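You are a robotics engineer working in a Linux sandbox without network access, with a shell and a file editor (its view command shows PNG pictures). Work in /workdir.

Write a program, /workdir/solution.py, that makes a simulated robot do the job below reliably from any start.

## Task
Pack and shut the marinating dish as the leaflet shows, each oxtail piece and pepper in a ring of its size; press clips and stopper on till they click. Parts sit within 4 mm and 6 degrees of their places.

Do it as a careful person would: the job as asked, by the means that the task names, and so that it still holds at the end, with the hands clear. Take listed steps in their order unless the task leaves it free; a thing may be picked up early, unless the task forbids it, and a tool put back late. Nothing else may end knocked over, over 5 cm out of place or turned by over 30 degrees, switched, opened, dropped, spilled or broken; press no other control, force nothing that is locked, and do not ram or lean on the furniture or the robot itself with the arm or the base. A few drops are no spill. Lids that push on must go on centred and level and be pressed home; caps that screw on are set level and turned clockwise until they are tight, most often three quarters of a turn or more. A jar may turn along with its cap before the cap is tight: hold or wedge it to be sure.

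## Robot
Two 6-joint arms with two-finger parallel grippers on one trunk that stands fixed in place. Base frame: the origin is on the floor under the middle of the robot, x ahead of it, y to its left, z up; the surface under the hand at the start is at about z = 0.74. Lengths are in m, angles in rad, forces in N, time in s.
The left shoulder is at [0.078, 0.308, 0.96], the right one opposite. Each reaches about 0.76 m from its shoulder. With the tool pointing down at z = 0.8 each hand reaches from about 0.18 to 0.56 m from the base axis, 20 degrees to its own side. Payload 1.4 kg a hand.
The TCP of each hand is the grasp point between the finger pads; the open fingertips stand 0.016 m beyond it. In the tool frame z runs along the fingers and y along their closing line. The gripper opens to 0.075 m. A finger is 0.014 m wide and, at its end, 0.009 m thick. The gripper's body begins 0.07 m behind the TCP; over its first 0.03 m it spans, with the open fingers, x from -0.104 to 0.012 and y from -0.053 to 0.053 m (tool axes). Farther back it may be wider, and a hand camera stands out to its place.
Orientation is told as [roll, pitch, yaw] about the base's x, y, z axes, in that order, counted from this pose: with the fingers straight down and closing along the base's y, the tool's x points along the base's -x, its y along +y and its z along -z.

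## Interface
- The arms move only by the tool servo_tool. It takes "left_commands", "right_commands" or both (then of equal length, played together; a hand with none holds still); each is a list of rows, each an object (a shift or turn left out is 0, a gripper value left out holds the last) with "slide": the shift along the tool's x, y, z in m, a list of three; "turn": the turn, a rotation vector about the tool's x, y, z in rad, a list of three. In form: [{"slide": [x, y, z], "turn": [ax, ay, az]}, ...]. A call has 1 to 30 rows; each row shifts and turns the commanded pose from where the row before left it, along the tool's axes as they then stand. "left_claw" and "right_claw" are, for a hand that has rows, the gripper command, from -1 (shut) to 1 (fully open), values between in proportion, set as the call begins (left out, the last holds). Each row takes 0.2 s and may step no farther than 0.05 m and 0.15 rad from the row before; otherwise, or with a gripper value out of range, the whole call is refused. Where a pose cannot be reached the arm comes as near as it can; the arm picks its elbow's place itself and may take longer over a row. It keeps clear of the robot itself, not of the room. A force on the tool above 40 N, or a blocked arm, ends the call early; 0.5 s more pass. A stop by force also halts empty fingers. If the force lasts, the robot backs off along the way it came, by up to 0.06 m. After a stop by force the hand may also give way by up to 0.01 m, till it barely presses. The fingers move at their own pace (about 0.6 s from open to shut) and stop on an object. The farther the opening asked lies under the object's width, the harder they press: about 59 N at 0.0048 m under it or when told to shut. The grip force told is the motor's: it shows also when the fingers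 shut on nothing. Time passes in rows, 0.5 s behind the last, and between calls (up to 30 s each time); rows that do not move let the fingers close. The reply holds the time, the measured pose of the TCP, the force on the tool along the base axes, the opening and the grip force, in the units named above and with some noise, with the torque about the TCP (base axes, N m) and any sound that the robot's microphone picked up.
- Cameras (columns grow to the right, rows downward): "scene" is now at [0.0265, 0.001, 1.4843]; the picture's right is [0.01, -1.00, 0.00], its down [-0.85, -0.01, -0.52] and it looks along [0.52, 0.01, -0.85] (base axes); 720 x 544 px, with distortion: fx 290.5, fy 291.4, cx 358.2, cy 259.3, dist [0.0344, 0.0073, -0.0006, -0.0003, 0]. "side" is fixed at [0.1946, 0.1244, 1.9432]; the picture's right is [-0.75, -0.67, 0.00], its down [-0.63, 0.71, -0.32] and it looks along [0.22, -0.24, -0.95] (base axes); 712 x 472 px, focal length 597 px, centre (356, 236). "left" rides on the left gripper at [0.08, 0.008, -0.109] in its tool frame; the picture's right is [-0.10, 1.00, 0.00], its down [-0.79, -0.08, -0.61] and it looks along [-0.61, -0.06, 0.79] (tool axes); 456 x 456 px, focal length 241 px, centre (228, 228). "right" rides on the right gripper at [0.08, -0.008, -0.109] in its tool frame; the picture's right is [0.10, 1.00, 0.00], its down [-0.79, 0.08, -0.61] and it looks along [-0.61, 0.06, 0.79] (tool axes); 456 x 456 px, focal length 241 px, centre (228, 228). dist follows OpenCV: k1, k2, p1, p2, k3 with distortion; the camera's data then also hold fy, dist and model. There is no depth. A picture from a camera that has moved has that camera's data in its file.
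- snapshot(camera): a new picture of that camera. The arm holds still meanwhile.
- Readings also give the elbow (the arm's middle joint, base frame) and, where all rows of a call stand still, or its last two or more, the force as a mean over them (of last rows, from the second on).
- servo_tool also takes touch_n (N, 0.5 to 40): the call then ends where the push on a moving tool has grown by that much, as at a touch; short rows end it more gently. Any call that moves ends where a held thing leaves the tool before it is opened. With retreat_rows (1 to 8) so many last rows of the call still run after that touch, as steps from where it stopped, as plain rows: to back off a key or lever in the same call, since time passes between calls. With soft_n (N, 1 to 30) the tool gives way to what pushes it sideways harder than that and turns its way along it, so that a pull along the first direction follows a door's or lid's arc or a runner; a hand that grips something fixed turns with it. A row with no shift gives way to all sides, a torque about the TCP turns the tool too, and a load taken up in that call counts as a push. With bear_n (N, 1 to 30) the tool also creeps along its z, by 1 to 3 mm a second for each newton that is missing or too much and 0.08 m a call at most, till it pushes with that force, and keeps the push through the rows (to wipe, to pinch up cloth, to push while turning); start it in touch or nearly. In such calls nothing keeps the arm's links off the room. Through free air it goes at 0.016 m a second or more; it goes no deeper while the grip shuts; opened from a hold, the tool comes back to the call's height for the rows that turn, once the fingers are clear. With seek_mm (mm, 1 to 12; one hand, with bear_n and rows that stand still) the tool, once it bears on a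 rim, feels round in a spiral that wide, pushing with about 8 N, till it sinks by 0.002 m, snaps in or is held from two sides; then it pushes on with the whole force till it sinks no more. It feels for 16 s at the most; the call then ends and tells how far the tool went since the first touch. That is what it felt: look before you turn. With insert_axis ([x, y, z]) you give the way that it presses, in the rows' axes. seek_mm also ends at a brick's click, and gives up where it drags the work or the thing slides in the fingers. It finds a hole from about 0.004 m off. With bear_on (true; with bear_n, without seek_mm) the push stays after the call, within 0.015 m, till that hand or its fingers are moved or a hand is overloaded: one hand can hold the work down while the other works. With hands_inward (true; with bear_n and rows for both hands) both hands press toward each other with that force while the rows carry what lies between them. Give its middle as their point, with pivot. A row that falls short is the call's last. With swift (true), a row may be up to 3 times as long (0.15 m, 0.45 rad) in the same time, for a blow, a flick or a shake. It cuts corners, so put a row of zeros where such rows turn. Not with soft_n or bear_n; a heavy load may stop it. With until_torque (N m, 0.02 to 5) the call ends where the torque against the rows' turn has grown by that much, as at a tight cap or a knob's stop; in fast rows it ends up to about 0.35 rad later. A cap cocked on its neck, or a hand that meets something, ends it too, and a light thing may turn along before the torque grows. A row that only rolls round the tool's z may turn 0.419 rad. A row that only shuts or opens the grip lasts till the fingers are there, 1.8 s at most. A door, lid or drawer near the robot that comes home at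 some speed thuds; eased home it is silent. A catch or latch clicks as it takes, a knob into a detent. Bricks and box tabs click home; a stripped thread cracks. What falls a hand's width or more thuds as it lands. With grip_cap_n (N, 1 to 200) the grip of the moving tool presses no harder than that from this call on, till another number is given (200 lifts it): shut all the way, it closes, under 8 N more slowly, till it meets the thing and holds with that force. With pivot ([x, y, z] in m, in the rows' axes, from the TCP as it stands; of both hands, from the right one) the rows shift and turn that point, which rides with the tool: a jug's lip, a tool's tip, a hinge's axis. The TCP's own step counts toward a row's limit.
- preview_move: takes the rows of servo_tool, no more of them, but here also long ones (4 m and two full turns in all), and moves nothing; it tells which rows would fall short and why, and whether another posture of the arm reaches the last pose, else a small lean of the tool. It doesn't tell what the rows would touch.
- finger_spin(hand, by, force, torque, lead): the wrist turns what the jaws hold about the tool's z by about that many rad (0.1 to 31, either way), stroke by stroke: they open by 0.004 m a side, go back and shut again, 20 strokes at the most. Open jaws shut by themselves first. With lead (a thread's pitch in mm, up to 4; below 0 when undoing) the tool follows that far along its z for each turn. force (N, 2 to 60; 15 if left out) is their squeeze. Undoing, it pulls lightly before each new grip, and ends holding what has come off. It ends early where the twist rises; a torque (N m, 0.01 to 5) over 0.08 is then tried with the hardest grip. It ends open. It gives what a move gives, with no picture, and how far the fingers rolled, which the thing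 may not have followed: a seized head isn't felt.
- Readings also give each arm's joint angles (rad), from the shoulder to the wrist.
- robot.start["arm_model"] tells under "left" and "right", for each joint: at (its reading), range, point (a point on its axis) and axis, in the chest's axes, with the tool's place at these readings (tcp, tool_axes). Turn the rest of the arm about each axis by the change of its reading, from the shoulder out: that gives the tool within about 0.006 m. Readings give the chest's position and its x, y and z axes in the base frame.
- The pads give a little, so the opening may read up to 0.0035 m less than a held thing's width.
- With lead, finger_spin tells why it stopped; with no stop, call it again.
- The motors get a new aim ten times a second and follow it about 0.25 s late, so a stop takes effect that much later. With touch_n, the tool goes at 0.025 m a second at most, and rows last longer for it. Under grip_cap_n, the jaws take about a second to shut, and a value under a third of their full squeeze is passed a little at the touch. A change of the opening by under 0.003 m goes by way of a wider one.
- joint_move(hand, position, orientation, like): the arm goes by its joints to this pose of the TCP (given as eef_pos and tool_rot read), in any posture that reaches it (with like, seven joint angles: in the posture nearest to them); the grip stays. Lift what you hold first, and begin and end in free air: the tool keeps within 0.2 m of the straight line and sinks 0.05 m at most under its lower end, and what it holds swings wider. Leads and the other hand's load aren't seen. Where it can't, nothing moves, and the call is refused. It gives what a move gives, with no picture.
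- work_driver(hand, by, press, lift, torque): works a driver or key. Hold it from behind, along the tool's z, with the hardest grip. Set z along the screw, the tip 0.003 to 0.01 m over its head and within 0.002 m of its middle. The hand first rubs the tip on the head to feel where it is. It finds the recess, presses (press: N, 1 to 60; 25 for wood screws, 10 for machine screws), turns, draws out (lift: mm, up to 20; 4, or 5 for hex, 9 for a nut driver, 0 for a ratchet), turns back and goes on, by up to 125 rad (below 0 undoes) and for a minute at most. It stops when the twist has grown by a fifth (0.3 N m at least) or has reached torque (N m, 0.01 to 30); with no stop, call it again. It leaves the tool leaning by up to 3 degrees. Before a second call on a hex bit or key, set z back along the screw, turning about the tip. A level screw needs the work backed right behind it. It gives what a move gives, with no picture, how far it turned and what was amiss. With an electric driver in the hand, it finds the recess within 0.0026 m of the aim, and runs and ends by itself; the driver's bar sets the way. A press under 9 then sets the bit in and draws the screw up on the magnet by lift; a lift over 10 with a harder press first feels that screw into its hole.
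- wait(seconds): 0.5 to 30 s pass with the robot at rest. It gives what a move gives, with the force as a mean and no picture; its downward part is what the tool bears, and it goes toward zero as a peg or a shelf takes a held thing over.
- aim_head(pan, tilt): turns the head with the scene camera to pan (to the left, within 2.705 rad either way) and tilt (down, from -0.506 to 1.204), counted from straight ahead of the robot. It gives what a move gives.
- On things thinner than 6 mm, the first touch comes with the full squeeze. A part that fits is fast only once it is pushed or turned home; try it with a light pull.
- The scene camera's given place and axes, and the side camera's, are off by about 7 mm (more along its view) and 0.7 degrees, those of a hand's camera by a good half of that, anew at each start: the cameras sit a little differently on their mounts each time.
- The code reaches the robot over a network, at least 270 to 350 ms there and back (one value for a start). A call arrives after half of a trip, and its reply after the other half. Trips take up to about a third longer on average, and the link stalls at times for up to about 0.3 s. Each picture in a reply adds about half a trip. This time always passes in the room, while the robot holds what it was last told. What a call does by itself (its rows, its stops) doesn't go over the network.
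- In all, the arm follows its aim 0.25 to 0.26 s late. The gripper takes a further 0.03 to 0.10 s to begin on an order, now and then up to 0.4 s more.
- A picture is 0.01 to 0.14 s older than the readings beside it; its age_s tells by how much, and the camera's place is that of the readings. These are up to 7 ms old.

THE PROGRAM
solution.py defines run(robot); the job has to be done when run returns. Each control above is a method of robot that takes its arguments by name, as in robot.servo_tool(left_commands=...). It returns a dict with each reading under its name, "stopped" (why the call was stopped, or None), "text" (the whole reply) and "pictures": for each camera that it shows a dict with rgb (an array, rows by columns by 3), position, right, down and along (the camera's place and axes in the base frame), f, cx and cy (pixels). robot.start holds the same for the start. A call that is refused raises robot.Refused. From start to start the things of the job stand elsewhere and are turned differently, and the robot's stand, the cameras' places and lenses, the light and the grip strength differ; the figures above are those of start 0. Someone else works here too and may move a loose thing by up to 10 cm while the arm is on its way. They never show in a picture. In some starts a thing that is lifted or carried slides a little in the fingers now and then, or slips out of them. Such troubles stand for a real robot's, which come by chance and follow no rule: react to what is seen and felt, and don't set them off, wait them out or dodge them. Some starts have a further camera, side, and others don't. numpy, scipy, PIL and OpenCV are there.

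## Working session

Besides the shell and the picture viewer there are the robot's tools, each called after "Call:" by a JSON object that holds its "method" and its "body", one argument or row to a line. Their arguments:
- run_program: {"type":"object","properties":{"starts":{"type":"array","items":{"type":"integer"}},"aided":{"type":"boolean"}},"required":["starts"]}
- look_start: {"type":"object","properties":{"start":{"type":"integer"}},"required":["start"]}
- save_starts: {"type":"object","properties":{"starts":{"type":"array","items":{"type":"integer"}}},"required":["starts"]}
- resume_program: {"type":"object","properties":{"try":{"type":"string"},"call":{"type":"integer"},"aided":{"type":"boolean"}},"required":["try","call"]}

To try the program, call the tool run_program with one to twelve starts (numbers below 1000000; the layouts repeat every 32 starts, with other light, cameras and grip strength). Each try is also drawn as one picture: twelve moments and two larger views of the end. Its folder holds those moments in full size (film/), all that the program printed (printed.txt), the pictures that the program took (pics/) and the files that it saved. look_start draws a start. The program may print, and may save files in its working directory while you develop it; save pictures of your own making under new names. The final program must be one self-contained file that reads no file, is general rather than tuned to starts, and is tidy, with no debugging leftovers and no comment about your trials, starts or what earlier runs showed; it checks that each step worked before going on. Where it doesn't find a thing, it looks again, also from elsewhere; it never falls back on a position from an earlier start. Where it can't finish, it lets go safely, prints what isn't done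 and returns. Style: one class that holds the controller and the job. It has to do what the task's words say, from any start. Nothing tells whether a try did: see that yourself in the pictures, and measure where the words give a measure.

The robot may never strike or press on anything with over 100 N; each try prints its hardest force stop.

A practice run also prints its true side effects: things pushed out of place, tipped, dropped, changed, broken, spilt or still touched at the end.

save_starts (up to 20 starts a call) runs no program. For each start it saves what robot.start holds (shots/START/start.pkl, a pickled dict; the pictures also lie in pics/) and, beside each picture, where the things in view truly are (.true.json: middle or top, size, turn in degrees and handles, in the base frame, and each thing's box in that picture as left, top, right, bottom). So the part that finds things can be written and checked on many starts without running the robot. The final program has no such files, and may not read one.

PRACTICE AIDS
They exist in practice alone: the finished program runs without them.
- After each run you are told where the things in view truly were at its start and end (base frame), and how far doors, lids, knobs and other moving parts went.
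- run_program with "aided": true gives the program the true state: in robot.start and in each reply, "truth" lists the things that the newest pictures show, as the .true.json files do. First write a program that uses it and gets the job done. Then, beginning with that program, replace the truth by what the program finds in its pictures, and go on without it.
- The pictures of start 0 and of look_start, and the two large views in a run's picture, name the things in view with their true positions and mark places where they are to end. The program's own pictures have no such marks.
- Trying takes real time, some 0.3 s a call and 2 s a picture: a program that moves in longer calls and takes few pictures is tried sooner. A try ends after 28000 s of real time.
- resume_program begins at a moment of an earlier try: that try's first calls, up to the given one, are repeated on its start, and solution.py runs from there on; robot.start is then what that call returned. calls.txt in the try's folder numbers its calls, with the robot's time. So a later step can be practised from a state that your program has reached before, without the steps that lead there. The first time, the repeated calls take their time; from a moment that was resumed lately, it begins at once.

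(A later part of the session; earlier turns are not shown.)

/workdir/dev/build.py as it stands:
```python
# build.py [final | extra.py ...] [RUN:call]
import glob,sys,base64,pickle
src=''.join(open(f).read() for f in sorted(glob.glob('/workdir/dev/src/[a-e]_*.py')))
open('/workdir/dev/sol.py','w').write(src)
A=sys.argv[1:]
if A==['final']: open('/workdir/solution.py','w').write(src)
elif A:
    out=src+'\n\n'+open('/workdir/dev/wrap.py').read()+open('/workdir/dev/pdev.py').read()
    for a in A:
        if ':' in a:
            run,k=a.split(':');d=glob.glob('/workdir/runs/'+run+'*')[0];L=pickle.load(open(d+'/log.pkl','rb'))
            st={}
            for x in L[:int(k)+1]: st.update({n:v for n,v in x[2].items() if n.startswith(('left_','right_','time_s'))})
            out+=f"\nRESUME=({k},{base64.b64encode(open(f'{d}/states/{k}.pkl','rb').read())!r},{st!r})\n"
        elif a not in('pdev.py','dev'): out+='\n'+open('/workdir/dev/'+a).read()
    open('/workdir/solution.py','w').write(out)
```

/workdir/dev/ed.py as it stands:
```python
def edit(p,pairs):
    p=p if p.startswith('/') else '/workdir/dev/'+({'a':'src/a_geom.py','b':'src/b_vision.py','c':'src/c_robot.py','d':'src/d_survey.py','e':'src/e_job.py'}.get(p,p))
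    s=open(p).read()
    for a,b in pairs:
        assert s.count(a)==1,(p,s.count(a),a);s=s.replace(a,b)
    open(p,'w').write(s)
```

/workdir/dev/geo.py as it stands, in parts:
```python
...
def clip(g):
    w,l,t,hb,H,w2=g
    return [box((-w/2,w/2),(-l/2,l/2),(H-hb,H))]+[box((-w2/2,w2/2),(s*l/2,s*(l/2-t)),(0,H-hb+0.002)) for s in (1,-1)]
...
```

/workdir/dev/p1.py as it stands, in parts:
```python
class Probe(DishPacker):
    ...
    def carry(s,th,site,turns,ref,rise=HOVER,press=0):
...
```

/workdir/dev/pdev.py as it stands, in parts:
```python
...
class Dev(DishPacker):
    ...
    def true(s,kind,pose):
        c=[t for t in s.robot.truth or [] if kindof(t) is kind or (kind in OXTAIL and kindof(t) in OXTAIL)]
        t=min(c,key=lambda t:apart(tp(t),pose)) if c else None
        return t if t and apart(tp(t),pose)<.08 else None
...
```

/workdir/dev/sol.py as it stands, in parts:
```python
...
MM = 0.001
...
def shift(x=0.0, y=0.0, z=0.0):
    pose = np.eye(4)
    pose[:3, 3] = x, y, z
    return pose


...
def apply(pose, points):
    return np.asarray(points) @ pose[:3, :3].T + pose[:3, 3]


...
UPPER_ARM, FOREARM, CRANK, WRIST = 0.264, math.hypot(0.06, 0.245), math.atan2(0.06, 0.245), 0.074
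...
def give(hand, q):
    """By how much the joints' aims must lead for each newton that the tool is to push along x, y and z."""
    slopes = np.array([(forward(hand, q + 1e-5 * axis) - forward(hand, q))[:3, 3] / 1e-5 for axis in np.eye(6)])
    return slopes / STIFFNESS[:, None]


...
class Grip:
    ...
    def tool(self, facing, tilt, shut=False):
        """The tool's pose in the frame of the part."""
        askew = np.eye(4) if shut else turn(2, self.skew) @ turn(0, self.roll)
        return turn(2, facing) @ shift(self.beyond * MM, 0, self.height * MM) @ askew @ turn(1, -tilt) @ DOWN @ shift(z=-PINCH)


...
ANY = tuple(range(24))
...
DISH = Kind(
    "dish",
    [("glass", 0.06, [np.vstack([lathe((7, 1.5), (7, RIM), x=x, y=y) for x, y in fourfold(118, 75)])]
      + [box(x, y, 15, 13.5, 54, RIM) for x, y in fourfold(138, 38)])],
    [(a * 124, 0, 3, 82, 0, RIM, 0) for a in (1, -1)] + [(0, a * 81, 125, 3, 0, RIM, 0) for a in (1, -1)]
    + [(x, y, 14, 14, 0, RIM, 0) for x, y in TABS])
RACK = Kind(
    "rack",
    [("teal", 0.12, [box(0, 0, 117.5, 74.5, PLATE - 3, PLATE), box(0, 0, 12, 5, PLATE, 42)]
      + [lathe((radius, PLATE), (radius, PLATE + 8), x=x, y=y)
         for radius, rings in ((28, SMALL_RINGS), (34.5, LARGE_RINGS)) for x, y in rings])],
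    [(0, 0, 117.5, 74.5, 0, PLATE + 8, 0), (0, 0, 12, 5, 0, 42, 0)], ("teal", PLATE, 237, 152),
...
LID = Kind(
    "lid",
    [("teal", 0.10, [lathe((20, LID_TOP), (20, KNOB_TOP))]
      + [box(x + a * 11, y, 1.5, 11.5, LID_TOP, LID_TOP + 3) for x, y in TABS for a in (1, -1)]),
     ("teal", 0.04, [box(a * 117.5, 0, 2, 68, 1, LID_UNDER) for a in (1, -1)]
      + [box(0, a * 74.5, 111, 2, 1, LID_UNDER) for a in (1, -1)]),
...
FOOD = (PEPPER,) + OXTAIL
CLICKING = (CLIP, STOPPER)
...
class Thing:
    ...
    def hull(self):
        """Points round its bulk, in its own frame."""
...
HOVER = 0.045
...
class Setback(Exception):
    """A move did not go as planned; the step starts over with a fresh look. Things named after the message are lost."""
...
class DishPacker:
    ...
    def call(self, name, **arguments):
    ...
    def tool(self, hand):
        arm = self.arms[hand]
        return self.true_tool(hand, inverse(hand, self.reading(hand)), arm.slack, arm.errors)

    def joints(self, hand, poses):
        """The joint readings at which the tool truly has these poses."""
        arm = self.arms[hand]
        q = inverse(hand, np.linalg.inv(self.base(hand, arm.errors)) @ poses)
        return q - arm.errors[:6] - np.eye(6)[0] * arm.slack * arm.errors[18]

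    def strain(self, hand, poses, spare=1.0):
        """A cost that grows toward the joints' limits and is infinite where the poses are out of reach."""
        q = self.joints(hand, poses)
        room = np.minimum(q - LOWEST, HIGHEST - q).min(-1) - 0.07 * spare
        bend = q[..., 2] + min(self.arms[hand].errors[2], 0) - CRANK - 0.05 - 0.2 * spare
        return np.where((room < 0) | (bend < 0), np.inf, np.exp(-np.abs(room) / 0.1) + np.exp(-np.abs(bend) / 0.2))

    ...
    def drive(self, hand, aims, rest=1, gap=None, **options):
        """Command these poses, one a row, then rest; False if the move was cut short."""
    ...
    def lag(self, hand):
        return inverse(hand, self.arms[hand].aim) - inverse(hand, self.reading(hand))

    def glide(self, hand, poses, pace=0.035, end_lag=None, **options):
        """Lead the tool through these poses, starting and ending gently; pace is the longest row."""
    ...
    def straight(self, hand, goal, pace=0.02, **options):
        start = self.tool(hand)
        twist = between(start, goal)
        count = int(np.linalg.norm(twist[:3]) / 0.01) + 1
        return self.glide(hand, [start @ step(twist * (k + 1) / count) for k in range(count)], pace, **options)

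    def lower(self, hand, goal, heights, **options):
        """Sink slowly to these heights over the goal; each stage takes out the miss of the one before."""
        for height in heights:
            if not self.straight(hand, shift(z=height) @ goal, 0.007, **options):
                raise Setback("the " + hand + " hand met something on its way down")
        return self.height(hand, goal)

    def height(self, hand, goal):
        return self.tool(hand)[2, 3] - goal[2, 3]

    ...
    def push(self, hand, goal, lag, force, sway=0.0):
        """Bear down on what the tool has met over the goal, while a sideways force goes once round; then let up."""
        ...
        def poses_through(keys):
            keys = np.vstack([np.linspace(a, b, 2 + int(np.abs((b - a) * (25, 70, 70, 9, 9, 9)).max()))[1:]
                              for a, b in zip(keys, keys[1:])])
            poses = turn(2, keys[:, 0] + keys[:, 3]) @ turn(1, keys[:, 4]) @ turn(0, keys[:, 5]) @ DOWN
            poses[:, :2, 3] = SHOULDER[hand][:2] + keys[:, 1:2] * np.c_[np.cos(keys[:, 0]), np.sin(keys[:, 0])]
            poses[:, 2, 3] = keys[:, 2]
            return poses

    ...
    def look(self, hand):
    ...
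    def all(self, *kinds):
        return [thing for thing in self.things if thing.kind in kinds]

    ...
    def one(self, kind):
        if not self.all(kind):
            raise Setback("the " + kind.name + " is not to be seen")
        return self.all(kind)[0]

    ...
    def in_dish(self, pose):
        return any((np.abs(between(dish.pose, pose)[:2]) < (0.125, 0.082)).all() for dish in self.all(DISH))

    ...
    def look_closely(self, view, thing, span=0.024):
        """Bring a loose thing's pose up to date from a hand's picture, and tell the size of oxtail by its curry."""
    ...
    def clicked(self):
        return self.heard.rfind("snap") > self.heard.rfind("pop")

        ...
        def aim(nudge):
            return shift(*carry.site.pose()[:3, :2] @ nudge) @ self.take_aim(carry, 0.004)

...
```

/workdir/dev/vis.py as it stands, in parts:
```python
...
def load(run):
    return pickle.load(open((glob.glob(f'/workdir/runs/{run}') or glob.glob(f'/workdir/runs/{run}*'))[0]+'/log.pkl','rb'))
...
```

```bash
cd /workdir/dev; cat feas2.py | head -50; cat ed.py
```

```text
# offline: plan the whole job on the 32 layouts, from the true places
from dv import *
def tp(t):
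    P=tpose(t);return P@turn(2,math.pi/2) if kindof(t) in (CLIP,LARGE,SMALL) else P
class R:
    def __init__(s,st): s.start=st
class V:
    def __init__(s,P): s.P=P
    def chart(s,c,h):
        if c=='white': return np.zeros(CHART.shape[:2],np.uint8)
        f=(CHART[...,0]>max(.17,s.P.one(DISH).pose[0,3]-.17))&(CHART[...,0]<s.P.one(DISH).pose[0,3]+.25)&(CHART[...,1]>-.6)&(CHART[...,1]<.45)
        f=f.astype(np.uint8)
        for t in s.P.things: cv2.fillConvexPoly(f,cv2.convexHull(np.rint((apply(t.pose,t.hull())[:,:2]-CHART[0,0,:2])/CELL).astype(np.int32)),0)
        return f
    def pixels(s,p): return p
    def on_level(s,p,h): return p
class P(DishPacker):
    def survey(s): return V(s)
for n in map(int,sys.argv[1:]):
    st=pickle.load(open(f'/workdir/shots/{n}/start.pkl','rb'));T={}
    for f in glob.glob(f'/workdir/shots/{n}/pics/*.true.json'):
        j=json.load(open(f));j=j if isinstance(j,list) else j.get('things',j)
        for t in j: T[t['name'],tuple(t['centre'])]=t
    s=P(R(st));t0=time.time();s.things=[Thing(kindof(t),tp(t)) for t in T.values() if kindof(t)]
    on=[t for t in s.all(*OXTAIL) if t.pose[2,3]>.742]
    if on: s.things.append(Thing(TRAY,upright(*np.mean([t.pose[:2,3] for t in on],0),TABLE-.012,math.pi/2)))
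    D=s.one(DISH).pose
    s.leaflets=[Block(shift(D[0,3]+.25,D[1,3],TABLE)@turn(1,31*DEG)@shift(0.05,0,0.15),np.array([0.05,0.21,0.15]))]
    print(n,end=' ')
    for kind,host,offs,depth in STEPS:
        print('|',end='')
        for it in range(10):
            filled=[t.seat.offset for t in s.all(kind) if t.seat]
            seats=[Site(s.one(host),o,depth,True) for o in offs if not any(o is f for f in filled)]
            if not seats or not s.loose(kind): break
            try: c=s.plan(s.loose(kind),seats)
            except Setback:
                print('FAIL',kind.name,[t.pose[:2,3].round(2).tolist() for t in s.loose(kind)],end=' ')
                for t,q in zip(s.loose(kind),seats): t.seat=q;t.pose=q.pose()
                break
            if c.slide is not None:
                m=mmdeg(between(s.one(DISH).pose,c.slide));print('SLIDE',c.hand[0],'%.0f'%c.cost,((c.slide-s.one(DISH).pose)[:2,3]*1e3).round(),m[5],end=' ');s.slid=s.slid@np.linalg.solve(s.one(DISH).pose,c.slide);s.update(s.one(DISH),c.slide);continue
            print(f"{c.hand[0]}{'' if c.site.final else '>'}{'*%.0f,%.0f:'%(c.grip.skew/DEG,c.grip.roll/DEG) if c.grip.plain else ''}{c.cost:.0f}/{c.tilt/DEG:.0f}",end=' ')
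            c.thing.pose=c.site.pose()@turn(2,c.spin)
            if c.site.final: c.thing.seat=c.site
    print('%.0fs'%(time.time()-t0))
def edit(p,pairs):
    p=p if p.startswith('/') else '/workdir/dev/'+({'a':'src/a_geom.py','b':'src/b_vision.py','c':'src/c_robot.py','d':'src/d_survey.py','e':'src/e_job.py'}.get(p,p))
    s=open(p).read()
    for a,b in pairs:
        assert s.count(a)==1,(p,s.count(a),a);s=s.replace(a,b)
    open(p,'w').write(s)
```

```bash
cd /workdir/dev; cp -r src src_v5; cat > e1.py <<'EOF'
from ed import edit
edit('c',[("bend = q[..., 2] + min(self.arms[hand].errors[2], 0) - CRANK - 0.05 - 0.2 * spare",
"bend = q[..., 2] + min(self.arms[hand].errors[2], 0) - CRANK - 0.21 - 0.14 * spare")])
edit('b',[("(Grip(ANY, 22, 21),)","(Grip(ANY, 22, 22),)")])
edit('d',[('''    def guise(self, thing, alone=False):
        """How the thing looks now: behind glass the rack is known by its rings, and parts that are joined are seen as one."""
''','''    def covered(self):
        return any(self.in_dish(lid.pose) or any(arm.holds is lid for arm in self.arms.values()) for lid in self.all(LID))

    def seen_by_food(self, thing):
        return thing.kind is DISH and self.covered() and any(food.seat for food in self.all(*FOOD))

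    def guise(self, thing, alone=False):
        """How the thing looks now: behind glass the rack is known by its rings, and parts that are joined are seen as one."""
'''),
('''        if thing.kind is LID and thing.seat:
            parts +=''','''        if self.seen_by_food(thing):
            parts = [(thing, DISH.layers)] + [(food, [(colour, 0.2 * least, solids) for colour, least, solids in food.kind.layers])
                                              for food in self.all(*FOOD) if food.seat]
        if thing.kind is LID and thing.seat:
            parts +='''),
('''if thing.kind in (RACK, DISH) else ():''','''if thing.kind in (RACK, DISH) and not self.seen_by_food(thing) else ():'''),
])
edit('e',[('''        view = self.look(hand)
        pose = self.look_closely(view, thing)
        if pose is None:
            raise''','''        pose = self.look_closely(view := self.look(hand), thing)
        if pose is None:
            self.call("wait", seconds=1.5)
            pose = self.look_closely(view := self.look(hand), thing, 0.036)
        if pose is None:
            raise'''),
('''            lag = self.lag(hand)
            if self.lower(hand, goal, (depth - 0.008,)) < depth - 0.003 and not self.clicked():
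                goal = aim(nudge)
                self.lower(hand, goal, (-0.003,))
                for force, sway in ((4, 0), (3, 2), (3, 3.5), (12, 0)):
                    if not self.clicked():
                        self.push(hand, goal, lag, force, sway)
            if self.clicked():
                carry.thing.seat = carry.site
                return self.glide(hand, [self.tool(hand)], end_lag=lag)
            self.straight(hand, shift(z=depth + 0.022) @ goal, 0.01, end_lag=lag)
        raise Setback("the " + carry.thing.kind.name + " does not click")
''','''            free = self.lag(hand)
            leaning = free + give(hand, self.joints(hand, goal)) @ (0, 0, -2.5)
            if self.lower(hand, goal, (depth - 0.008,)) < depth - 0.003 and not self.clicked():
                goal = aim(nudge)
                self.lower(hand, goal, (-0.003,))
                for force, sway in ((2, 0), (1, 2), (1, 3.5), (10, 0)):
                    if not self.clicked():
                        self.push(hand, goal, leaning, force, sway)
            if self.clicked() or self.height(hand, goal) < 0.004:
                carry.thing.seat = carry.site
                return self.glide(hand, [self.tool(hand)], end_lag=leaning)
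            self.straight(hand, shift(z=depth + 0.022) @ goal, 0.01, end_lag=free)
        raise Setback("the " + carry.thing.kind.name + " does not go in")

    def press(self, carry, tool):
        """Press a clip or the stopper home with the shut fingertips, from the pose in which it was let go."""
        hand, top = carry.hand, shift(z=carry.thing.hull()[:, 2].max()) @ carry.thing.pose
        tip = apply(tool, (np.clip(-40 * tool[2, 0], -7, 7) * MM, 0, 16 * MM))
        goal = shift(*(top[:3, 3] - tip)) @ tool
        self.drive(hand, [], 4, gap=0, grip_cap_n=30)
        self.lower(hand, goal, (0.016, 0.007))
        free = self.lag(hand)
        self.lower(hand, goal, (-0.003,))
        for force, sway in ((6, 0), (14, 0), (8, 2), (22, 0)):
            if not self.clicked():
                self.push(hand, goal, free, force, sway)
        self.straight(hand, shift(z=HOVER) @ goal, end_lag=0)
'''),
('''        if kind in CLICKING and not self.clicked():     # its click is the proof, unless it was heard to pop off since
            thing.seat = None
''','''        if kind in CLICKING and site.final and not self.clicked():
            thing.seat = None
            self.press(carry, tool)
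            thing.seat = site if self.clicked() else None
'''),
])
EOF
python e1.py; python build.py; (timeout 570 python feas2.py $(seq 0 2 31) > f_a.txt 2>&1 &) ; timeout 570 python feas2.py $(seq 1 2 31) > f_b.txt 2>&1; sleep 5; cat f_a.txt f_b.txt | sort -n | cut -c1-260
```

```text
1 |l>4/30 r0/0 |r3/0 r3/0 |r4/16 l>5/8 r5/8 |r6/0 r3/-8 l14/30 l>5/8 r4/0 |r0/0 |r6/-15 r4/-15 r2/8 r>4/0 r2/0 |r4/-8 10s
3 |l7/42 |r2/0 r>4/23 r2/0 |l5/16 r>5/-8 r5/8 |l5/0 l>3/0 r2/-8 l>5/-8 r4/0 l14/30 |r0/0 |r>*-14,12:10/16 r2/0 r>8/36 r2/0 r>18/36 r3/8 r12/30 |r>9/30 r2/0 16s
5 |l1/8 |r4/0 l2/0 |r5/8 l3/16 |r5/-8 l4/-8 l3/-8 l14/30 |r0/0 |r5/16 r2/0 r2/0 r>*-28,0:14/23 r2/8 |r5/-15 8s
7 |l>5/36 r0/0 |r2/0 r>7/36 r2/0 |r5/8 r4/16 |r5/-8 r4/0 l19/36 r>7/-22 r4/0 |r4/30 |r6/8 r4/16 r>7/30 r2/0 FAIL clip [[0.67, -0.21]] |r3/0 9s
9 |l1/8 |l3/0 r>6/30 r2/0 |l5/16 l4/8 |l4/-8 r4/-8 l4/-8 l3/-8 |r0/0 |r5/8 r4/16 r2/0 l2/0 |r4/-8 8s
11 |l1/8 |l6/16 r2/0 |r5/8 l3/16 |l3/-8 l3/-8 r3/-8 l14/30 |r0/0 |r3/0 r2/0 r2/0 r>5/16 r2/8 |r3/0 8s
13 |l5/36 |r2/0 r2/0 |r4/16 l>6/0 r5/8 |r5/0 r3/-8 r3/-8 r>10/36 r4/0 |r0/0 |r2/8 r2/0 r>*14,-12:8/0 r2/0 r>3/0 r2/0 |r3/0 9s
15 |l>4/30 r0/8 |r>7/36 r2/0 r>6/30 r2/0 |r6/16 l13/30 |r3/-8 r>18/36 r4/0 r>9/42 r2/-8 r14/30 |r0/0 |l4/0 r2/8 r>12/30 r2/0 r>*0,12:13/-15 r7/23 |r>4/16 r2/0 12s
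17 |l>5/36 r0/0 |r>6/30 r2/0 r>4/23 r2/0 |r4/16 l>5/0 r5/8 |r3/-8 l>8/8 r5/0 l14/30 r>7/23 r4/0 |r0/0 |r>*-14,0:8/23 r2/0 r>8/23 r2/0 r>*-14,0:9/-15 r2/0 r7/16 |r>9/42 r2/0 15s
19 |l2/23 |r2/0 r2/0 |r5/8 r4/16 |l3/0 l3/-8 r3/-8 r>7/23 r4/0 |r0/0 |r5/16 r2/8 r2/8 r2/0 |r>6/30 r2/0 7s
21 |l0/8 |r2/0 l2/0 |l5/8 l4/8 |r4/0 l3/-8 l3/-8 l3/-8 |r0/0 |r2/8 r2/0 r2/0 r>3/0 r2/0 |r3/0 10s
23 |l2/23 |l5/16 r>7/36 r2/0 |l4/16 l7/23 |l5/-8 l5/-8 r4/0 l4/0 |r0/0 |r5/16 r2/0 r>7/23 r2/0 r>8/30 r3/8 |r4/-8 11s
25 |l3/30 |r5/-15 r2/0 |r3/16 SLIDE r 4 [22. 13.] 0.0 r5/8 |r5/-8 r3/-8 r>10/36 r4/0 l14/30 |r0/0 |r5/16 r5/8 r4/-8 r2/8 |r3/0 15s
27 |l>4/30 r0/0 |r3/0 r2/0 |r5/8 r4/16 |r5/-8 r5/0 r4/0 l14/30 |r0/0 |r4/-8 l3/8 r>7/30 r2/0 r>3/8 r2/0 |r3/0 11s
29 |l1/16 |r2/0 r>5/23 r2/0 |r5/16 l3/16 |l4/-8 l3/-8 l3/-8 l14/30 |r0/0 |r5/8 r4/16 l3/8 r3/-8 |r3/0 9s
31 |l>4/30 r0/0 |r3/8 r8/23 |r5/8 r4/16 |r5/0 r3/-8 l>6/8 r5/0 l14/30 |r0/0 |r4/16 r3/8 r2/0 r>3/8 r2/0 |r2/0 12s
```

```bash
cd /workdir/dev; sleep 20; cat f_a.txt | cut -c1-260
```

```text
(no output)
```

```bash
cd /workdir/dev; ps aux | grep feas | head; ls -la f_a.txt; ls /workdir/shots | tr '\n' ' '
```

```text
agent     3228  0.0  0.0   7696  3236 ?        S    18:07   0:00 timeout 570 python feas2.py 0 2 4 6 8 10 12 14 16 18 20 22 24 26 28 30
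agent     3276  0.0  0.0   4320  2644 ?        S    18:10   0:00 grep feas
-rw-r--r-- 1 agent agent 0 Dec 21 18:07 f_a.txt
0 1 10 11 12 13 14 15 16 17 18 19 2 20 21 22 23 24 25 26 27 28 29 3 30 31 4 5 6 7 8 9 
```

```bash
cd /workdir/dev; sleep 45; cat f_a.txt | cut -c1-260
```

```text
(no output)
```

```bash
cd /workdir/dev; sleep 60; cat f_a.txt | cut -c1-260; ps aux | grep feas2 | head -3
```

```text
0 |l>5/36 r0/0 |r5/16 r4/-15 |r4/16 l>5/0 r5/8 |r4/0 l19/36 l>5/0 r6/-8 r4/0 |r0/0 |r>*0,-12:9/23 r2/0 r>13/48 r2/0 r>*-28,0:18/54 r2/0 r>6/16 r3/8 |r>5/23 r2/0 17s
2 |l2/23 |r2/0 r>4/23 r2/0 |r5/8 r4/16 |r5/0 r4/0 l4/0 l3/-8 |r0/0 |r3/-8 r2/0 r2/0 SLIDE r 2 [ 22. -13.] 0.0 r3/8 |r3/0 42s
4 |l>5/36 r0/0 |r3/0 r3/-8 |r4/16 r>9/36 r5/8 |r5/0 r5/0 r5/-8 r3/-8 |r1/-8 |r6/-15 r2/0 r2/0 r2/0 |r3/0 6s
6 |l>7/0 r7/42 |r2/0 r6/-22 |r5/8 r3/16 |r6/0 r4/0 r4/-8 r3/-8 |r0/0 |r2/0 r>4/0 r2/0 SLIDE r 2 [ 22. -13.] 0.0 r>*28,0:6/0 r2/0 r>3/0 r2/0 |r3/0 56s
8 |l>5/36 r0/0 |r>6/30 r2/0 r>5/23 r2/0 |r5/16 r4/16 |r3/-8 r>10/48 r3/-8 r>7/-15 r4/0 r>7/23 r4/0 |r5/36 |r3/8 r2/0 r>8/36 r2/0 r>4/8 r2/0 |r>10/42 r2/0 16s
10 |l>*-15,0:15/48 r5/36 |r2/0 r13/30 |r3/16 r>5/0 r5/8 |r5/0 r3/-8 r3/-8 l>5/8 r5/0 |r1/0 |r4/16 r4/8 r3/-8 r2/0 |r3/0 9s
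12 |r1/16 |r2/0 r2/0 |r4/8 l>5/0 r5/8 |r5/0 l5/0 r4/0 r3/-8 |r0/0 |r4/-8 r2/0 r2/0 FAIL clip [[0.17, -0.15]] |r2/0 30s
14 |l>3/30 r0/0 |r2/0 r2/0 |r5/8 r4/16 |r5/0 r5/-8 l5/0 r4/0 |r0/0 |r2/0 r2/0 r2/0 r2/0 |r2/0 8s
16 |l1/16 |r2/0 r2/0 |l5/8 l4/16 |l5/-8 r4/0 l5/0 l3/-8 |r0/0 |r2/0 r2/0 r2/0 l7/16 |r2/0 10s
18 |l>4/30 r0/0 |r3/-8 r9/23 |r3/16 l>5/0 r5/8 |r6/0 r3/-8 l14/30 l>4/0 r4/0 |r0/0 |r5/16 r5/8 r2/8 r2/0 |r4/8 10s
20 |l2/16 |r2/0 l>5/23 l2/0 |r5/16 l3/16 |l5/-8 r4/0 l3/-8 l3/-8 |r0/0 |r3/8 r2/0 r>6/23 r2/0 r6/16 |r3/0 10s
22 |l>7/42 r0/0 |r>7/30 r2/0 r>4/23 r2/0 |r4/16 l>6/-8 r5/8 |r5/0 l>5/0 r5/-8 r4/0 l19/36 |r0/0 |r6/16 r2/0 r>*0,0:11/30 r2/0 r>6/23 r3/8 |r2/0 11s
24 |l2/23 |r2/0 r2/0 |l5/8 l3/16 |l4/-8 r4/0 l3/-8 l3/-8 |r0/0 |l3/8 r2/0 r>4/0 r2/0 SLIDE r 2 [25.  2.] -0.0 r>3/0 r2/0 |r3/0 29s
26 |l2/23 |r2/0 l>4/-8 l2/0 |r5/8 r4/16 |l4/0 l3/-8 r3/-8 r>6/23 r4/0 |r0/0 |r4/16 r2/0 r>5/23 r2/0 SLIDE r 2 [25.  0.] 0.0 r>5/16 r2/0 |r3/0 43s
28 |l>10/30 l>5/36 r0/0 |r4/-8 r3/-8 |r5/8 r3/16 |r4/0 r3/-8 l>6/8 r5/0 l>6/8 r5/0 |r0/0 |r2/8 r2/8 r>*0,12:7/0 r2/0 r>5/23 r2/0 |r3/0 13s
30 |l1/16 |l3/8 r2/0 |r5/8 r4/8 |l3/-8 l3/-8 r3/-8 l>21/-22 r>9/36 r4/0 |r0/0 |r6/16 r4/0 r2/0 r2/0 |r2/0 10s
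agent     3317  0.0  0.0   4320  2672 ?        S    18:12   0:00 grep feas2
```

```bash
cd /workdir/dev; cat > e2.py <<'EOF'
from ed import edit
edit('c',[('''        bend = q[..., 2] + min(self.arms[hand].errors[2], 0) - CRANK - 0.21 - 0.14 * spare
        return np.where((room < 0) | (bend < 0), np.inf, np.exp(-np.abs(room) / 0.1) + np.exp(-np.abs(bend) / 0.2))
''','''        bend = q[..., 2] + min(self.arms[hand].errors[2], 0) - CRANK
        stretch = np.exp(-np.maximum(bend - 0.35, 0) / 0.2) + 50 * np.maximum(0.35 - bend, 0)
        return np.where((room < 0) | (bend < 0.05 + 0.2 * spare), np.inf, np.exp(-np.abs(room) / 0.1) + stretch)
'''),
('''        best, most = None, -np.inf
        for keys in routes:
            poses = poses_through(keys)
            if np.isfinite(self.strain(hand, poses[1:-1], 0.0)).all():''','''        best, most, hardest = None, -np.inf, self.strain(hand, np.array([self.tool(hand), goal]), 0.0).max() + 3
        for keys in routes:
            poses = poses_through(keys)
            if (self.strain(hand, poses[1:-1], 0.0) < hardest).all():''')])
EOF
python e2.py; python build.py; python feas2.py 7; python - <<'EOF'
import json,glob
T={}
for f in glob.glob('/workdir/shots/12/pics/*.true.json'):
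    j=json.load(open(f));j=j if isinstance(j,list) else j.get('things',j)
    for t in j: T[t['name'],tuple(t['centre'])]=t
for t in T.values(): print(t['name'],t['centre'],t['yaw'])
EOF
ls /workdir/shots/12/pics
```

```text
7 |l>5/36 r0/0 |r2/0 r>8/36 r2/0 |r5/8 r4/16 |r5/-8 r4/0 l18/30 r>7/-22 r4/0 |r4/30 |r5/8 r4/16 r>7/30 r2/0 FAIL clip [[0.67, -0.21]] |r3/0 11s
marinating dish [0.305, -0.25, 0.77] -90.0
marinating rack [0.449, 0.05, 0.761] -90.0
large curried oxtail piece [0.304, 0.125, 0.761] -70.0
large curried oxtail piece [0.304, 0.05, 0.761] -3.0
large curried oxtail piece [0.233, -0.004, 0.761] 13.0
large curried oxtail piece [0.471, 0.231, 0.757] -88.0
small curried oxtail piece [0.347, 0.23, 0.757] -172.0
small curried oxtail piece [0.304, -0.026, 0.761] -3.0
scotch bonnet pepper [0.43, -0.224, 0.756] 152.0
scotch bonnet pepper [0.498, -0.125, 0.756] 99.0
marinating lid [0.332, -0.623, 0.757] 84.0
lid clip [0.172, -0.146, 0.751] 162.0
lid clip [0.471, -0.446, 0.751] 121.0
lid clip [0.435, -0.282, 0.751] -78.0
lid clip [0.245, -0.432, 0.751] -112.0
vent stopper [0.45, -0.174, 0.752] -170.0
000_left.json
000_left.png
000_left.true.json
000_right.json
000_right.png
000_right.true.json
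000_scene.json
000_scene.png
000_scene.true.json
000_side.json
000_side.png
000_side.true.json
```

```bash
cd /workdir/dev; python build.py pat.py; cat pat.py
```

```text
PATIENCE=6
```

Call:
{"method": "run_program", "body": {
  "starts": [24,25,19],
  "aided": true
}}

```text
start 24: the program ran to its end; ended at 2059 s after 818 calls; force stops 0; side effects: none; picture: runs/028_start24/film.png
truly, at the start (base frame, m): marinating dish middle [0.344, -0.094, 0.77], turned -86.0 degrees; marinating rack middle [0.599, 0.231, 0.761], turned -147.0 degrees; large curried oxtail piece middle [0.37, 0.208, 0.761], turned 176.0 degrees; large curried oxtail piece middle [0.357, 0.381, 0.757], turned 42.0 degrees; large curried oxtail piece middle [0.286, 0.125, 0.761], turned 64.0 degrees; large curried oxtail piece middle [0.286, 0.275, 0.761], turned 131.0 degrees; small curried oxtail piece middle [0.282, 0.201, 0.761], turned -70.0 degrees; small curried oxtail piece middle [0.354, 0.124, 0.761], turned -3.0 degrees; scotch bonnet pepper middle [0.51, -0.048, 0.756], turned 72.0 degrees; scotch bonnet pepper middle [0.501, -0.17, 0.756], turned -57.0 degrees; marinating lid middle [0.406, -0.38, 0.757], turned 179.0 degrees; lid clip middle [0.515, -0.223, 0.751], turned 79.0 degrees; lid clip middle [0.489, 0.044, 0.751], turned 31.0 degrees; lid clip middle [0.22, 0.008, 0.751], turned 158.0 degrees; lid clip middle [0.562, -0.17, 0.751], turned 16.0 degrees; vent stopper middle [0.541, -0.107, 0.752], turned -102.0 degrees
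truly, at the end (base frame, m): marinating dish middle [0.363, -0.091, 0.77], turned -87.0 degrees; marinating rack middle [0.362, -0.091, 0.767], turned 93.0 degrees; large curried oxtail piece middle [0.397, -0.01, 0.77], turned 178.0 degrees; large curried oxtail piece middle [0.33, -0.168, 0.77], turned -42.0 degrees; large curried oxtail piece middle [0.403, -0.165, 0.77], turned -128.0 degrees; large curried oxtail piece middle [0.321, -0.019, 0.77], turned 67.0 degrees; small curried oxtail piece middle [0.316, -0.093, 0.77], turned -62.0 degrees; small curried oxtail piece middle [0.406, -0.088, 0.77], turned -44.0 degrees; scotch bonnet pepper middle [0.364, -0.127, 0.769], turned 98.0 degrees; scotch bonnet pepper middle [0.36, -0.053, 0.769], turned -33.0 degrees; marinating lid middle [0.363, -0.091, 0.81], turned 93.0 degrees; lid clip middle [0.332, -0.232, 0.799], turned 93.0 degrees; lid clip middle [0.394, 0.05, 0.8], turned -87.0 degrees; lid clip middle [0.318, 0.046, 0.799], turned 93.0 degrees; lid clip middle [0.408, -0.228, 0.799], turned 93.0 degrees; vent stopper middle [0.363, -0.091, 0.828], turned 100.0 degrees
Setback: the rack is not where it was seen
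Setback: the rack is not where it was seen
Setback: the rack is not where it was seen
Setback: the right hand met something on its way down
Setback: the rack is not where it was seen
Setback: the hand does not get down to the clip
The dish is packed and shut.

start 25: the program ran to its end; ended at 1657 s after 674 calls; force stops 0; side effects: none; picture: runs/028_start25/film.png
truly, at the start (base frame, m): marinating dish middle [0.355, -0.2, 0.77], turned -90.0 degrees; marinating rack middle [0.577, 0.116, 0.761], turned -167.0 degrees; large curried oxtail piece middle [0.344, 0.166, 0.761], turned -67.0 degrees; large curried oxtail piece middle [0.349, 0.283, 0.757], turned 177.0 degrees; large curried oxtail piece middle [0.285, 0.013, 0.761], turned 67.0 degrees; large curried oxtail piece middle [0.242, 0.291, 0.757], turned -81.0 degrees; small curried oxtail piece middle [0.229, -0.113, 0.757], turned -14.0 degrees; small curried oxtail piece middle [0.352, 0.016, 0.761], turned 0.0 degrees; scotch bonnet pepper middle [0.546, -0.023, 0.756], turned 170.0 degrees; scotch bonnet pepper middle [0.494, -0.094, 0.756], turned 66.0 degrees; marinating lid middle [0.394, -0.532, 0.757], turned 159.0 degrees; lid clip middle [0.527, -0.265, 0.751], turned 17.0 degrees; lid clip middle [0.507, -0.163, 0.751], turned 106.0 degrees; lid clip middle [0.56, -0.325, 0.751], turned 177.0 degrees; lid clip middle [0.517, -0.204, 0.751], turned 75.0 degrees; vent stopper middle [0.545, -0.106, 0.752], turned 83.0 degrees
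truly, at the end (base frame, m): marinating dish middle [0.373, -0.2, 0.77], turned -90.0 degrees; marinating rack middle [0.375, -0.198, 0.767], turned 90.0 degrees; large curried oxtail piece middle [0.334, -0.122, 0.77], turned -41.0 degrees; large curried oxtail piece middle [0.336, -0.274, 0.77], turned 140.0 degrees; large curried oxtail piece middle [0.412, -0.274, 0.77], turned 108.0 degrees; large curried oxtail piece middle [0.41, -0.124, 0.77], turned 20.0 degrees; small curried oxtail piece middle [0.421, -0.197, 0.77], turned 22.0 degrees; small curried oxtail piece middle [0.33, -0.198, 0.77], turned 31.0 degrees; scotch bonnet pepper middle [0.375, -0.235, 0.769], turned -15.0 degrees; scotch bonnet pepper middle [0.374, -0.161, 0.769], turned 65.0 degrees; marinating lid middle [0.372, -0.2, 0.81], turned 90.0 degrees; lid clip middle [0.411, -0.061, 0.799], turned 90.0 degrees; lid clip middle [0.334, -0.339, 0.799], turned 90.0 degrees; lid clip middle [0.41, -0.339, 0.799], turned 90.0 degrees; lid clip middle [0.335, -0.061, 0.799], turned 90.0 degrees; vent stopper middle [0.372, -0.2, 0.828], turned 110.0 degrees
Setback: the hand does not get down to the pepper
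Setback: the right hand met something on its way down
Setback: the hand does not get down to the small oxtail
Setback: the right hand met something on its way down
The dish is packed and shut.

start 19: the program crashed; ended at 700 s after 275 calls; force stops 0; side effects: ma large1 is still touched; picture: runs/028_start19/film.png
truly, at the start (base frame, m): marinating dish middle [0.313, -0.17, 0.77], turned -92.0 degrees; marinating rack middle [0.596, 0.209, 0.761], turned -168.0 degrees; large curried oxtail piece middle [0.274, 0.334, 0.757], turned 116.0 degrees; large curried oxtail piece middle [0.389, 0.211, 0.761], turned -176.0 degrees; large curried oxtail piece middle [0.276, 0.069, 0.761], turned 51.0 degrees; large curried oxtail piece middle [0.309, 0.216, 0.761], turned 118.0 degrees; small curried oxtail piece middle [0.289, 0.144, 0.761], turned -83.0 degrees; small curried oxtail piece middle [0.342, 0.053, 0.761], turned -16.0 degrees; scotch bonnet pepper middle [0.433, -0.064, 0.756], turned 179.0 degrees; scotch bonnet pepper middle [0.477, -0.003, 0.756], turned -41.0 degrees; marinating lid middle [0.436, -0.478, 0.757], turned -2.0 degrees; lid clip middle [0.491, -0.072, 0.751], turned -147.0 degrees; lid clip middle [0.505, -0.173, 0.751], turned 62.0 degrees; lid clip middle [0.473, -0.255, 0.751], turned -20.0 degrees; lid clip middle [0.516, -0.292, 0.751], turned -170.0 degrees; vent stopper middle [0.549, -0.024, 0.752], turned 151.0 degrees
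truly, at the end (base frame, m): marinating dish middle [0.313, -0.17, 0.77], turned -92.0 degrees; marinating rack middle [0.313, -0.169, 0.767], turned 89.0 degrees; large curried oxtail piece middle [0.274, 0.334, 0.757], turned 116.0 degrees; large curried oxtail piece middle [0.276, -0.092, 0.788], turned -135.0 degrees; large curried oxtail piece middle [0.276, 0.069, 0.761], turned 51.0 degrees; large curried oxtail piece middle [0.309, 0.216, 0.761], turned 118.0 degrees; small curried oxtail piece middle [0.356, -0.17, 0.771], turned 117.0 degrees; small curried oxtail piece middle [0.269, -0.169, 0.77], turned -50.0 degrees; scotch bonnet pepper middle [0.313, -0.206, 0.769], turned -84.0 degrees; scotch bonnet pepper middle [0.314, -0.133, 0.769], turned 128.0 degrees; marinating lid middle [0.436, -0.478, 0.757], turned -2.0 degrees; lid clip middle [0.491, -0.072, 0.751], turned -147.0 degrees; lid clip middle [0.505, -0.173, 0.751], turned 62.0 degrees; lid clip middle [0.473, -0.255, 0.751], turned -20.0 degrees; lid clip middle [0.516, -0.292, 0.751], turned -170.0 degrees; vent stopper middle [0.549, -0.024, 0.752], turned 151.0 degrees
eback (most recent call last):
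  File "<frozen runpy>", line 203, in _run_module_as_main
  File "<frozen runpy>", line 88, in _run_code
  File "solution.py", line 1942, in run
    try: s.probe() if hasattr(s,'probe') else s.run()
                                              ~~~~~^^
  File "solution.py", line 1800, in run
    busy = self.attempt(self.advance) if busy else self.attempt(self.let_go, self.survey, self.advance)
           ~~~~~~~~~~~~^^^^^^^^^^^^^^
  File "solution.py", line 1789, in attempt
    return [move() for move in moves][-1]
            ~~~~^^
  File "solution.py", line 1926, in advance
    _os.makedirs('states',exist_ok=True);open(f'states/{len(s.robot.log)-1}.pkl','wb').write(dump_state(s));return super().advance()
                                                                                                                   ~~~~~~~~~~~~~~~^^
  File "solution.py", line 1783, in advance
    self.confirm(carry, self.put(carry))
                        ~~~~~~~~^^^^^^^
  File "solution.py", line 1633, in put
    self.settle(carry)
    ~~~~~~~~~~~^^^^^^^
  File "solution.py", line 1549, in settle
    goal, start = self.take_aim(carry, 0.009), 0.011
                  ~~~~~~~~~~~~~^^^^^^^^^^^^^^
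  File "solution.py", line 1922, in take_aim
    g=super().take_aim(c,*a,**k);s.note('  aim: tool off',f1(mmdeg(between(g,s.tool(c.hand)))),'world',f1((s.tool(c.hand)-g)[:3,3]/MM),s.rel(c));return g
  File "solution.py", line 1496, in take_aim
    pose = self.locate(view, host, span)
  File "solution.py", line 1896, in locate
    _all.clear();p=super().locate(view,thing,*a,**k);_last[0]=next((g for g in _all if g.pose is p),None) or max(_all,key=lambda g:g.contrast);q=_last[0].pose
                   ~~~~~~~~~~~~~~^^^^^^^^^^^^^^^^^^^
  File "solution.py", line 1220, in locate
    guesses = [search(looks, view, thing.pose, span, YAWS if kind in OXTAIL else yaws, min(0.003, span / 3))]
               ~~~~~~^^^^^^^^^^^^^^^^^^^^^^^^^^^^^^^^^^^^^^^^^^^^^^^^^^^^^^^^^^^^^^^^^^^^^^^^^^^^^^^^^^^^^^^
  File "solution.py", line 507, in search
    if kind.holes is not None and len(view.holes()):
                                      ~~~~~~~~~~^^
  File "solution.py", line 396, in holes
    spots.append((x - 1 + m["m10"] / m["m00"], y - 1 + m["m01"] / m["m00"]))
                          ~~~~~~~~~^~~~~~~~~~
ZeroDivisionError: float division by zero
```

```bash
cd /workdir/dev; grep -n -E "SETBACK|PLAN|CORRECT|CONFIRM|!!" ../runs/028_start24/notes.txt | cut -c1-170
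```

```text
5:21 64s PLAN rack [605.8 231.1 740.0] left seat [350.7 -93.5 746.0] cost 2.1 w10 face 180 tilt 23 spin 0   cpu 0.1
26:59 162s  CONFIRM rack True TRUE[-1.1 -0.9 0.0 0.0] tilt 0 EST[-1.5 -1.2 0.0]
30:75 209s PLAN pepper [516.6 -47.3 740.0] right seat [355.7 -131.7 753.0] cost 2.0 w31 face 120 tilt 0 spin 105   cpu 0.3
49:98 263s  CONFIRM pepper True TRUE[-0.8 1.1 0.0 80.0] tilt 0 EST[0.2 0.9 0.0]
50:98 263s PLAN pepper [507.5 -168.5 740.0] right seat [346.5 -59.3 753.0] cost 1.9 w31 face 300 tilt 0 spin 90   cpu 0.1
75:128 334s  CONFIRM pepper True TRUE[-0.3 -1.4 0.0 -36.0] tilt 0 EST[-0.3 -1.3 0.0]
76:128 334s PLAN small oxtail [289.5 199.8 744.0] left seat [307.8 -96.7 753.0] cost 3.7 w43 face 150 tilt 8 spin 120   cpu 0.3
95:151 392s SETBACK the rack is not where it was seen
99:166 433s PLAN small oxtail [362.8 124.3 744.0] right seat [307.1 -94.7 753.0] cost 4.6 w43 face 315 tilt 16 spin 315   cpu 0.2
114:180 466s SETBACK the rack is not where it was seen
118:197 513s PLAN small oxtail [288.2 203.5 744.0] left seat [307.3 -97.2 753.0] cost 5.6 w43 face 345 tilt 8 spin 270   cpu 0.3
133:210 543s SETBACK the rack is not where it was seen
137:224 581s PLAN small oxtail [288.1 203.2 744.0] left seat [306.7 -96.0 753.0] cost 5.7 w43 face 345 tilt 8 spin 300   cpu 0.3
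168:263 674s  CONFIRM small oxtail True TRUE[-1.6 0.2 0.0 -2.0] tilt 0 EST[-1.1 0.2 0.0]
170:265 682s PLAN small oxtail [364.7 126.1 744.0] right seat [394.9 -87.6 753.0] cost 6.3 w43 face 315 tilt 16 spin 315   cpu 2.3
201:307 785s  CONFIRM small oxtail True TRUE[0.7 -0.4 0.0 1.3] tilt 0 EST[0.4 0.1 0.0]
202:307 785s PLAN large oxtail [295.5 126.0 744.0] right seat [393.1 -166.8 753.0] cost 5.1 w48 face 345 tilt 0 spin 60   cpu 1.9
206:311 800s   !!   right hand out of reach, approached as far as the arm can: row 4 (row 4: the arm would meet the robot's body; short by 0.006 m and 0.0 rad)
207:311 800s SETBACK the right hand met something on its way down
209:316 813s PLAN large oxtail [294.3 126.9 744.0] right seat [389.3 -169.0 753.0] cost 5.1 w48 face 195 tilt 0 spin 210   cpu 1.8
238:351 897s  CORRECT large oxtail TRUE[1.5 3.1 0.0 18.9] tilt 0 EST[0.6 1.7 0.0]
244:367 936s  CONFIRM large oxtail True TRUE[0.1 -0.8 0.0 19.9] tilt 0 EST[0.0 -2.1 0.0]
245:367 936s PLAN large oxtail [291.2 275.8 744.0] left seat [308.3 -21.0 753.0] cost 3.5 w48 face 180 tilt -8 spin 60   cpu 0.9
274:408 1036s  CONFIRM large oxtail True TRUE[-2.5 0.8 0.0 5.3] tilt 0 EST[-1.1 0.6 0.0]
275:408 1036s PLAN large oxtail [366.9 381.7 740.0] left seat [382.9 -14.0 753.0] cost 2.2 w48 face 165 tilt -8 spin 315   cpu 0.3
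295:435 1100s SETBACK the rack is not where it was seen
299:449 1141s PLAN large oxtail [372.0 209.5 744.0] left seat [379.1 -15.9 753.0] cost 5.1 w55 face 105 tilt 0 spin 165   cpu 0.5
327:485 1224s  CORRECT large oxtail TRUE[3.8 2.7 0.0 6.8] tilt 0 EST[4.2 2.0 0.0]
333:500 1259s  CONFIRM large oxtail True TRUE[-2.1 1.7 0.0 7.8] tilt 0 EST[-1.7 0.7 0.0]
335:502 1266s PLAN large oxtail [363.1 381.6 740.0] left seat [320.6 -167.8 753.0] cost 28.7 w48 face 195 tilt 42 spin 300   cpu 2.4
367:547 1377s  CORRECT large oxtail TRUE[2.7 -3.3 0.0 -4.3] tilt 0 EST[1.9 -1.5 0.0]
373:560 1408s  CORRECT large oxtail TRUE[0.6 -2.5 0.0 -2.3] tilt 0 EST[-0.2 -2.4 0.0]
379:576 1449s  CORRECT large oxtail TRUE[1.2 -4.6 0.0 -0.3] tilt 0 EST[0.1 -3.6 0.0]
385:592 1489s  CONFIRM large oxtail True TRUE[1.4 -1.8 0.0 1.7] tilt 0 EST[0.9 -1.6 0.0]
415:604 1522s PLAN lid [410.6 -379.3 740.0] right seat [350.1 -89.8 792.0] cost 0.1 w40 face 225 tilt 0 spin 0   cpu 0.1
431:626 1570s  CONFIRM lid True TRUE[-0.9 1.1 1.0 0.0] tilt 0 EST[-1.0 0.7 0.0]
432:626 1570s PLAN clip [496.2 44.6 740.0] left seat [376.6 47.3 786.0] cost 3.6 w37 face 270 tilt 8 spin 180   cpu 1.6
462:657 1641s   !! snap 
464:660 1646s  CONFIRM clip True TRUE[0.7 -1.9 6.0 0.0] tilt 1 EST[0.0 0.0 0.0]
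465:660 1646s PLAN clip [525.2 -225.9 740.0] right seat [321.7 -236.2 786.0] cost 1.7 w37 face 90 tilt 0 spin 0   cpu 0.9
481:676 1684s   !! snap 
483:679 1690s  CONFIRM clip True TRUE[0.8 -0.9 8.0 -1.0] tilt 1 EST[-0.0 -0.0 0.0]
485:681 1695s PLAN clip [571.2 -173.0 740.0] right REST [372.0 -372.0 740.0] cost 3.0 w16 face 0 tilt 0 spin 285   cpu 5.3
494:703 1758s  CONFIRM clip False 
495:703 1758s PLAN clip [372.0 -372.0 740.0] right seat [396.6 -230.9 786.0] cost 1.6 w37 face 90 tilt 0 spin 0   cpu 0.6
512:720 1792s   !! snap 
515:724 1798s  CONFIRM clip True TRUE[0.5 -1.6 9.0 0.0] tilt 0 EST[-0.0 -0.0 0.0]
517:726 1804s PLAN lid [349.8 -93.4 792.0] right seat [350.4 -92.3 792.0] cost 1.8 w40 face 225 tilt 0 spin 0  SLIDE[0.0 -25.0 0.0 0.0 0.0 -0.0] cpu 25.2
527:739 1856s   !! pop 
529:742 1863s  CONFIRM lid True TRUE[-1.0 0.1 1.0 0.0] tilt 0 EST[0.0 -0.0 0.0]
531:744 1869s PLAN clip [226.6 8.4 740.0] right REST [372.0 -404.0 740.0] cost 5.8 w16 face 0 tilt 0 spin 45 skew 0 roll 12  cpu 3.9
535:749 1887s SETBACK the hand does not get down to the clip
538:754 1898s PLAN clip [227.4 6.6 740.0] right REST [372.0 -404.0 740.0] cost 8.2 w16 face 0 tilt -15 spin 255 skew 0 roll 0  cpu 3.6
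547:776 1964s  CONFIRM clip False 
548:776 1964s PLAN clip [372.0 -404.0 740.0] right seat [325.1 43.8 786.0] cost 1.9 w37 face 90 tilt 0 spin 180   cpu 0.2
564:792 1999s   !! snap 
567:796 2006s  CONFIRM clip True TRUE[0.3 0.7 12.0 0.0] tilt 1 EST[0.0 0.0 0.0]
568:796 2006s PLAN stopper [553.2 -106.1 740.0] right seat [372.3 -92.0 813.5] cost 2.7 w22 face 105 tilt 0 spin 285   cpu 0.1
583:813 2044s   !! snap 
585:816 2049s  CONFIRM stopper True TRUE[1.0 -0.3 5.5 82.0] tilt 2 EST[0.0 0.0 0.0]
```

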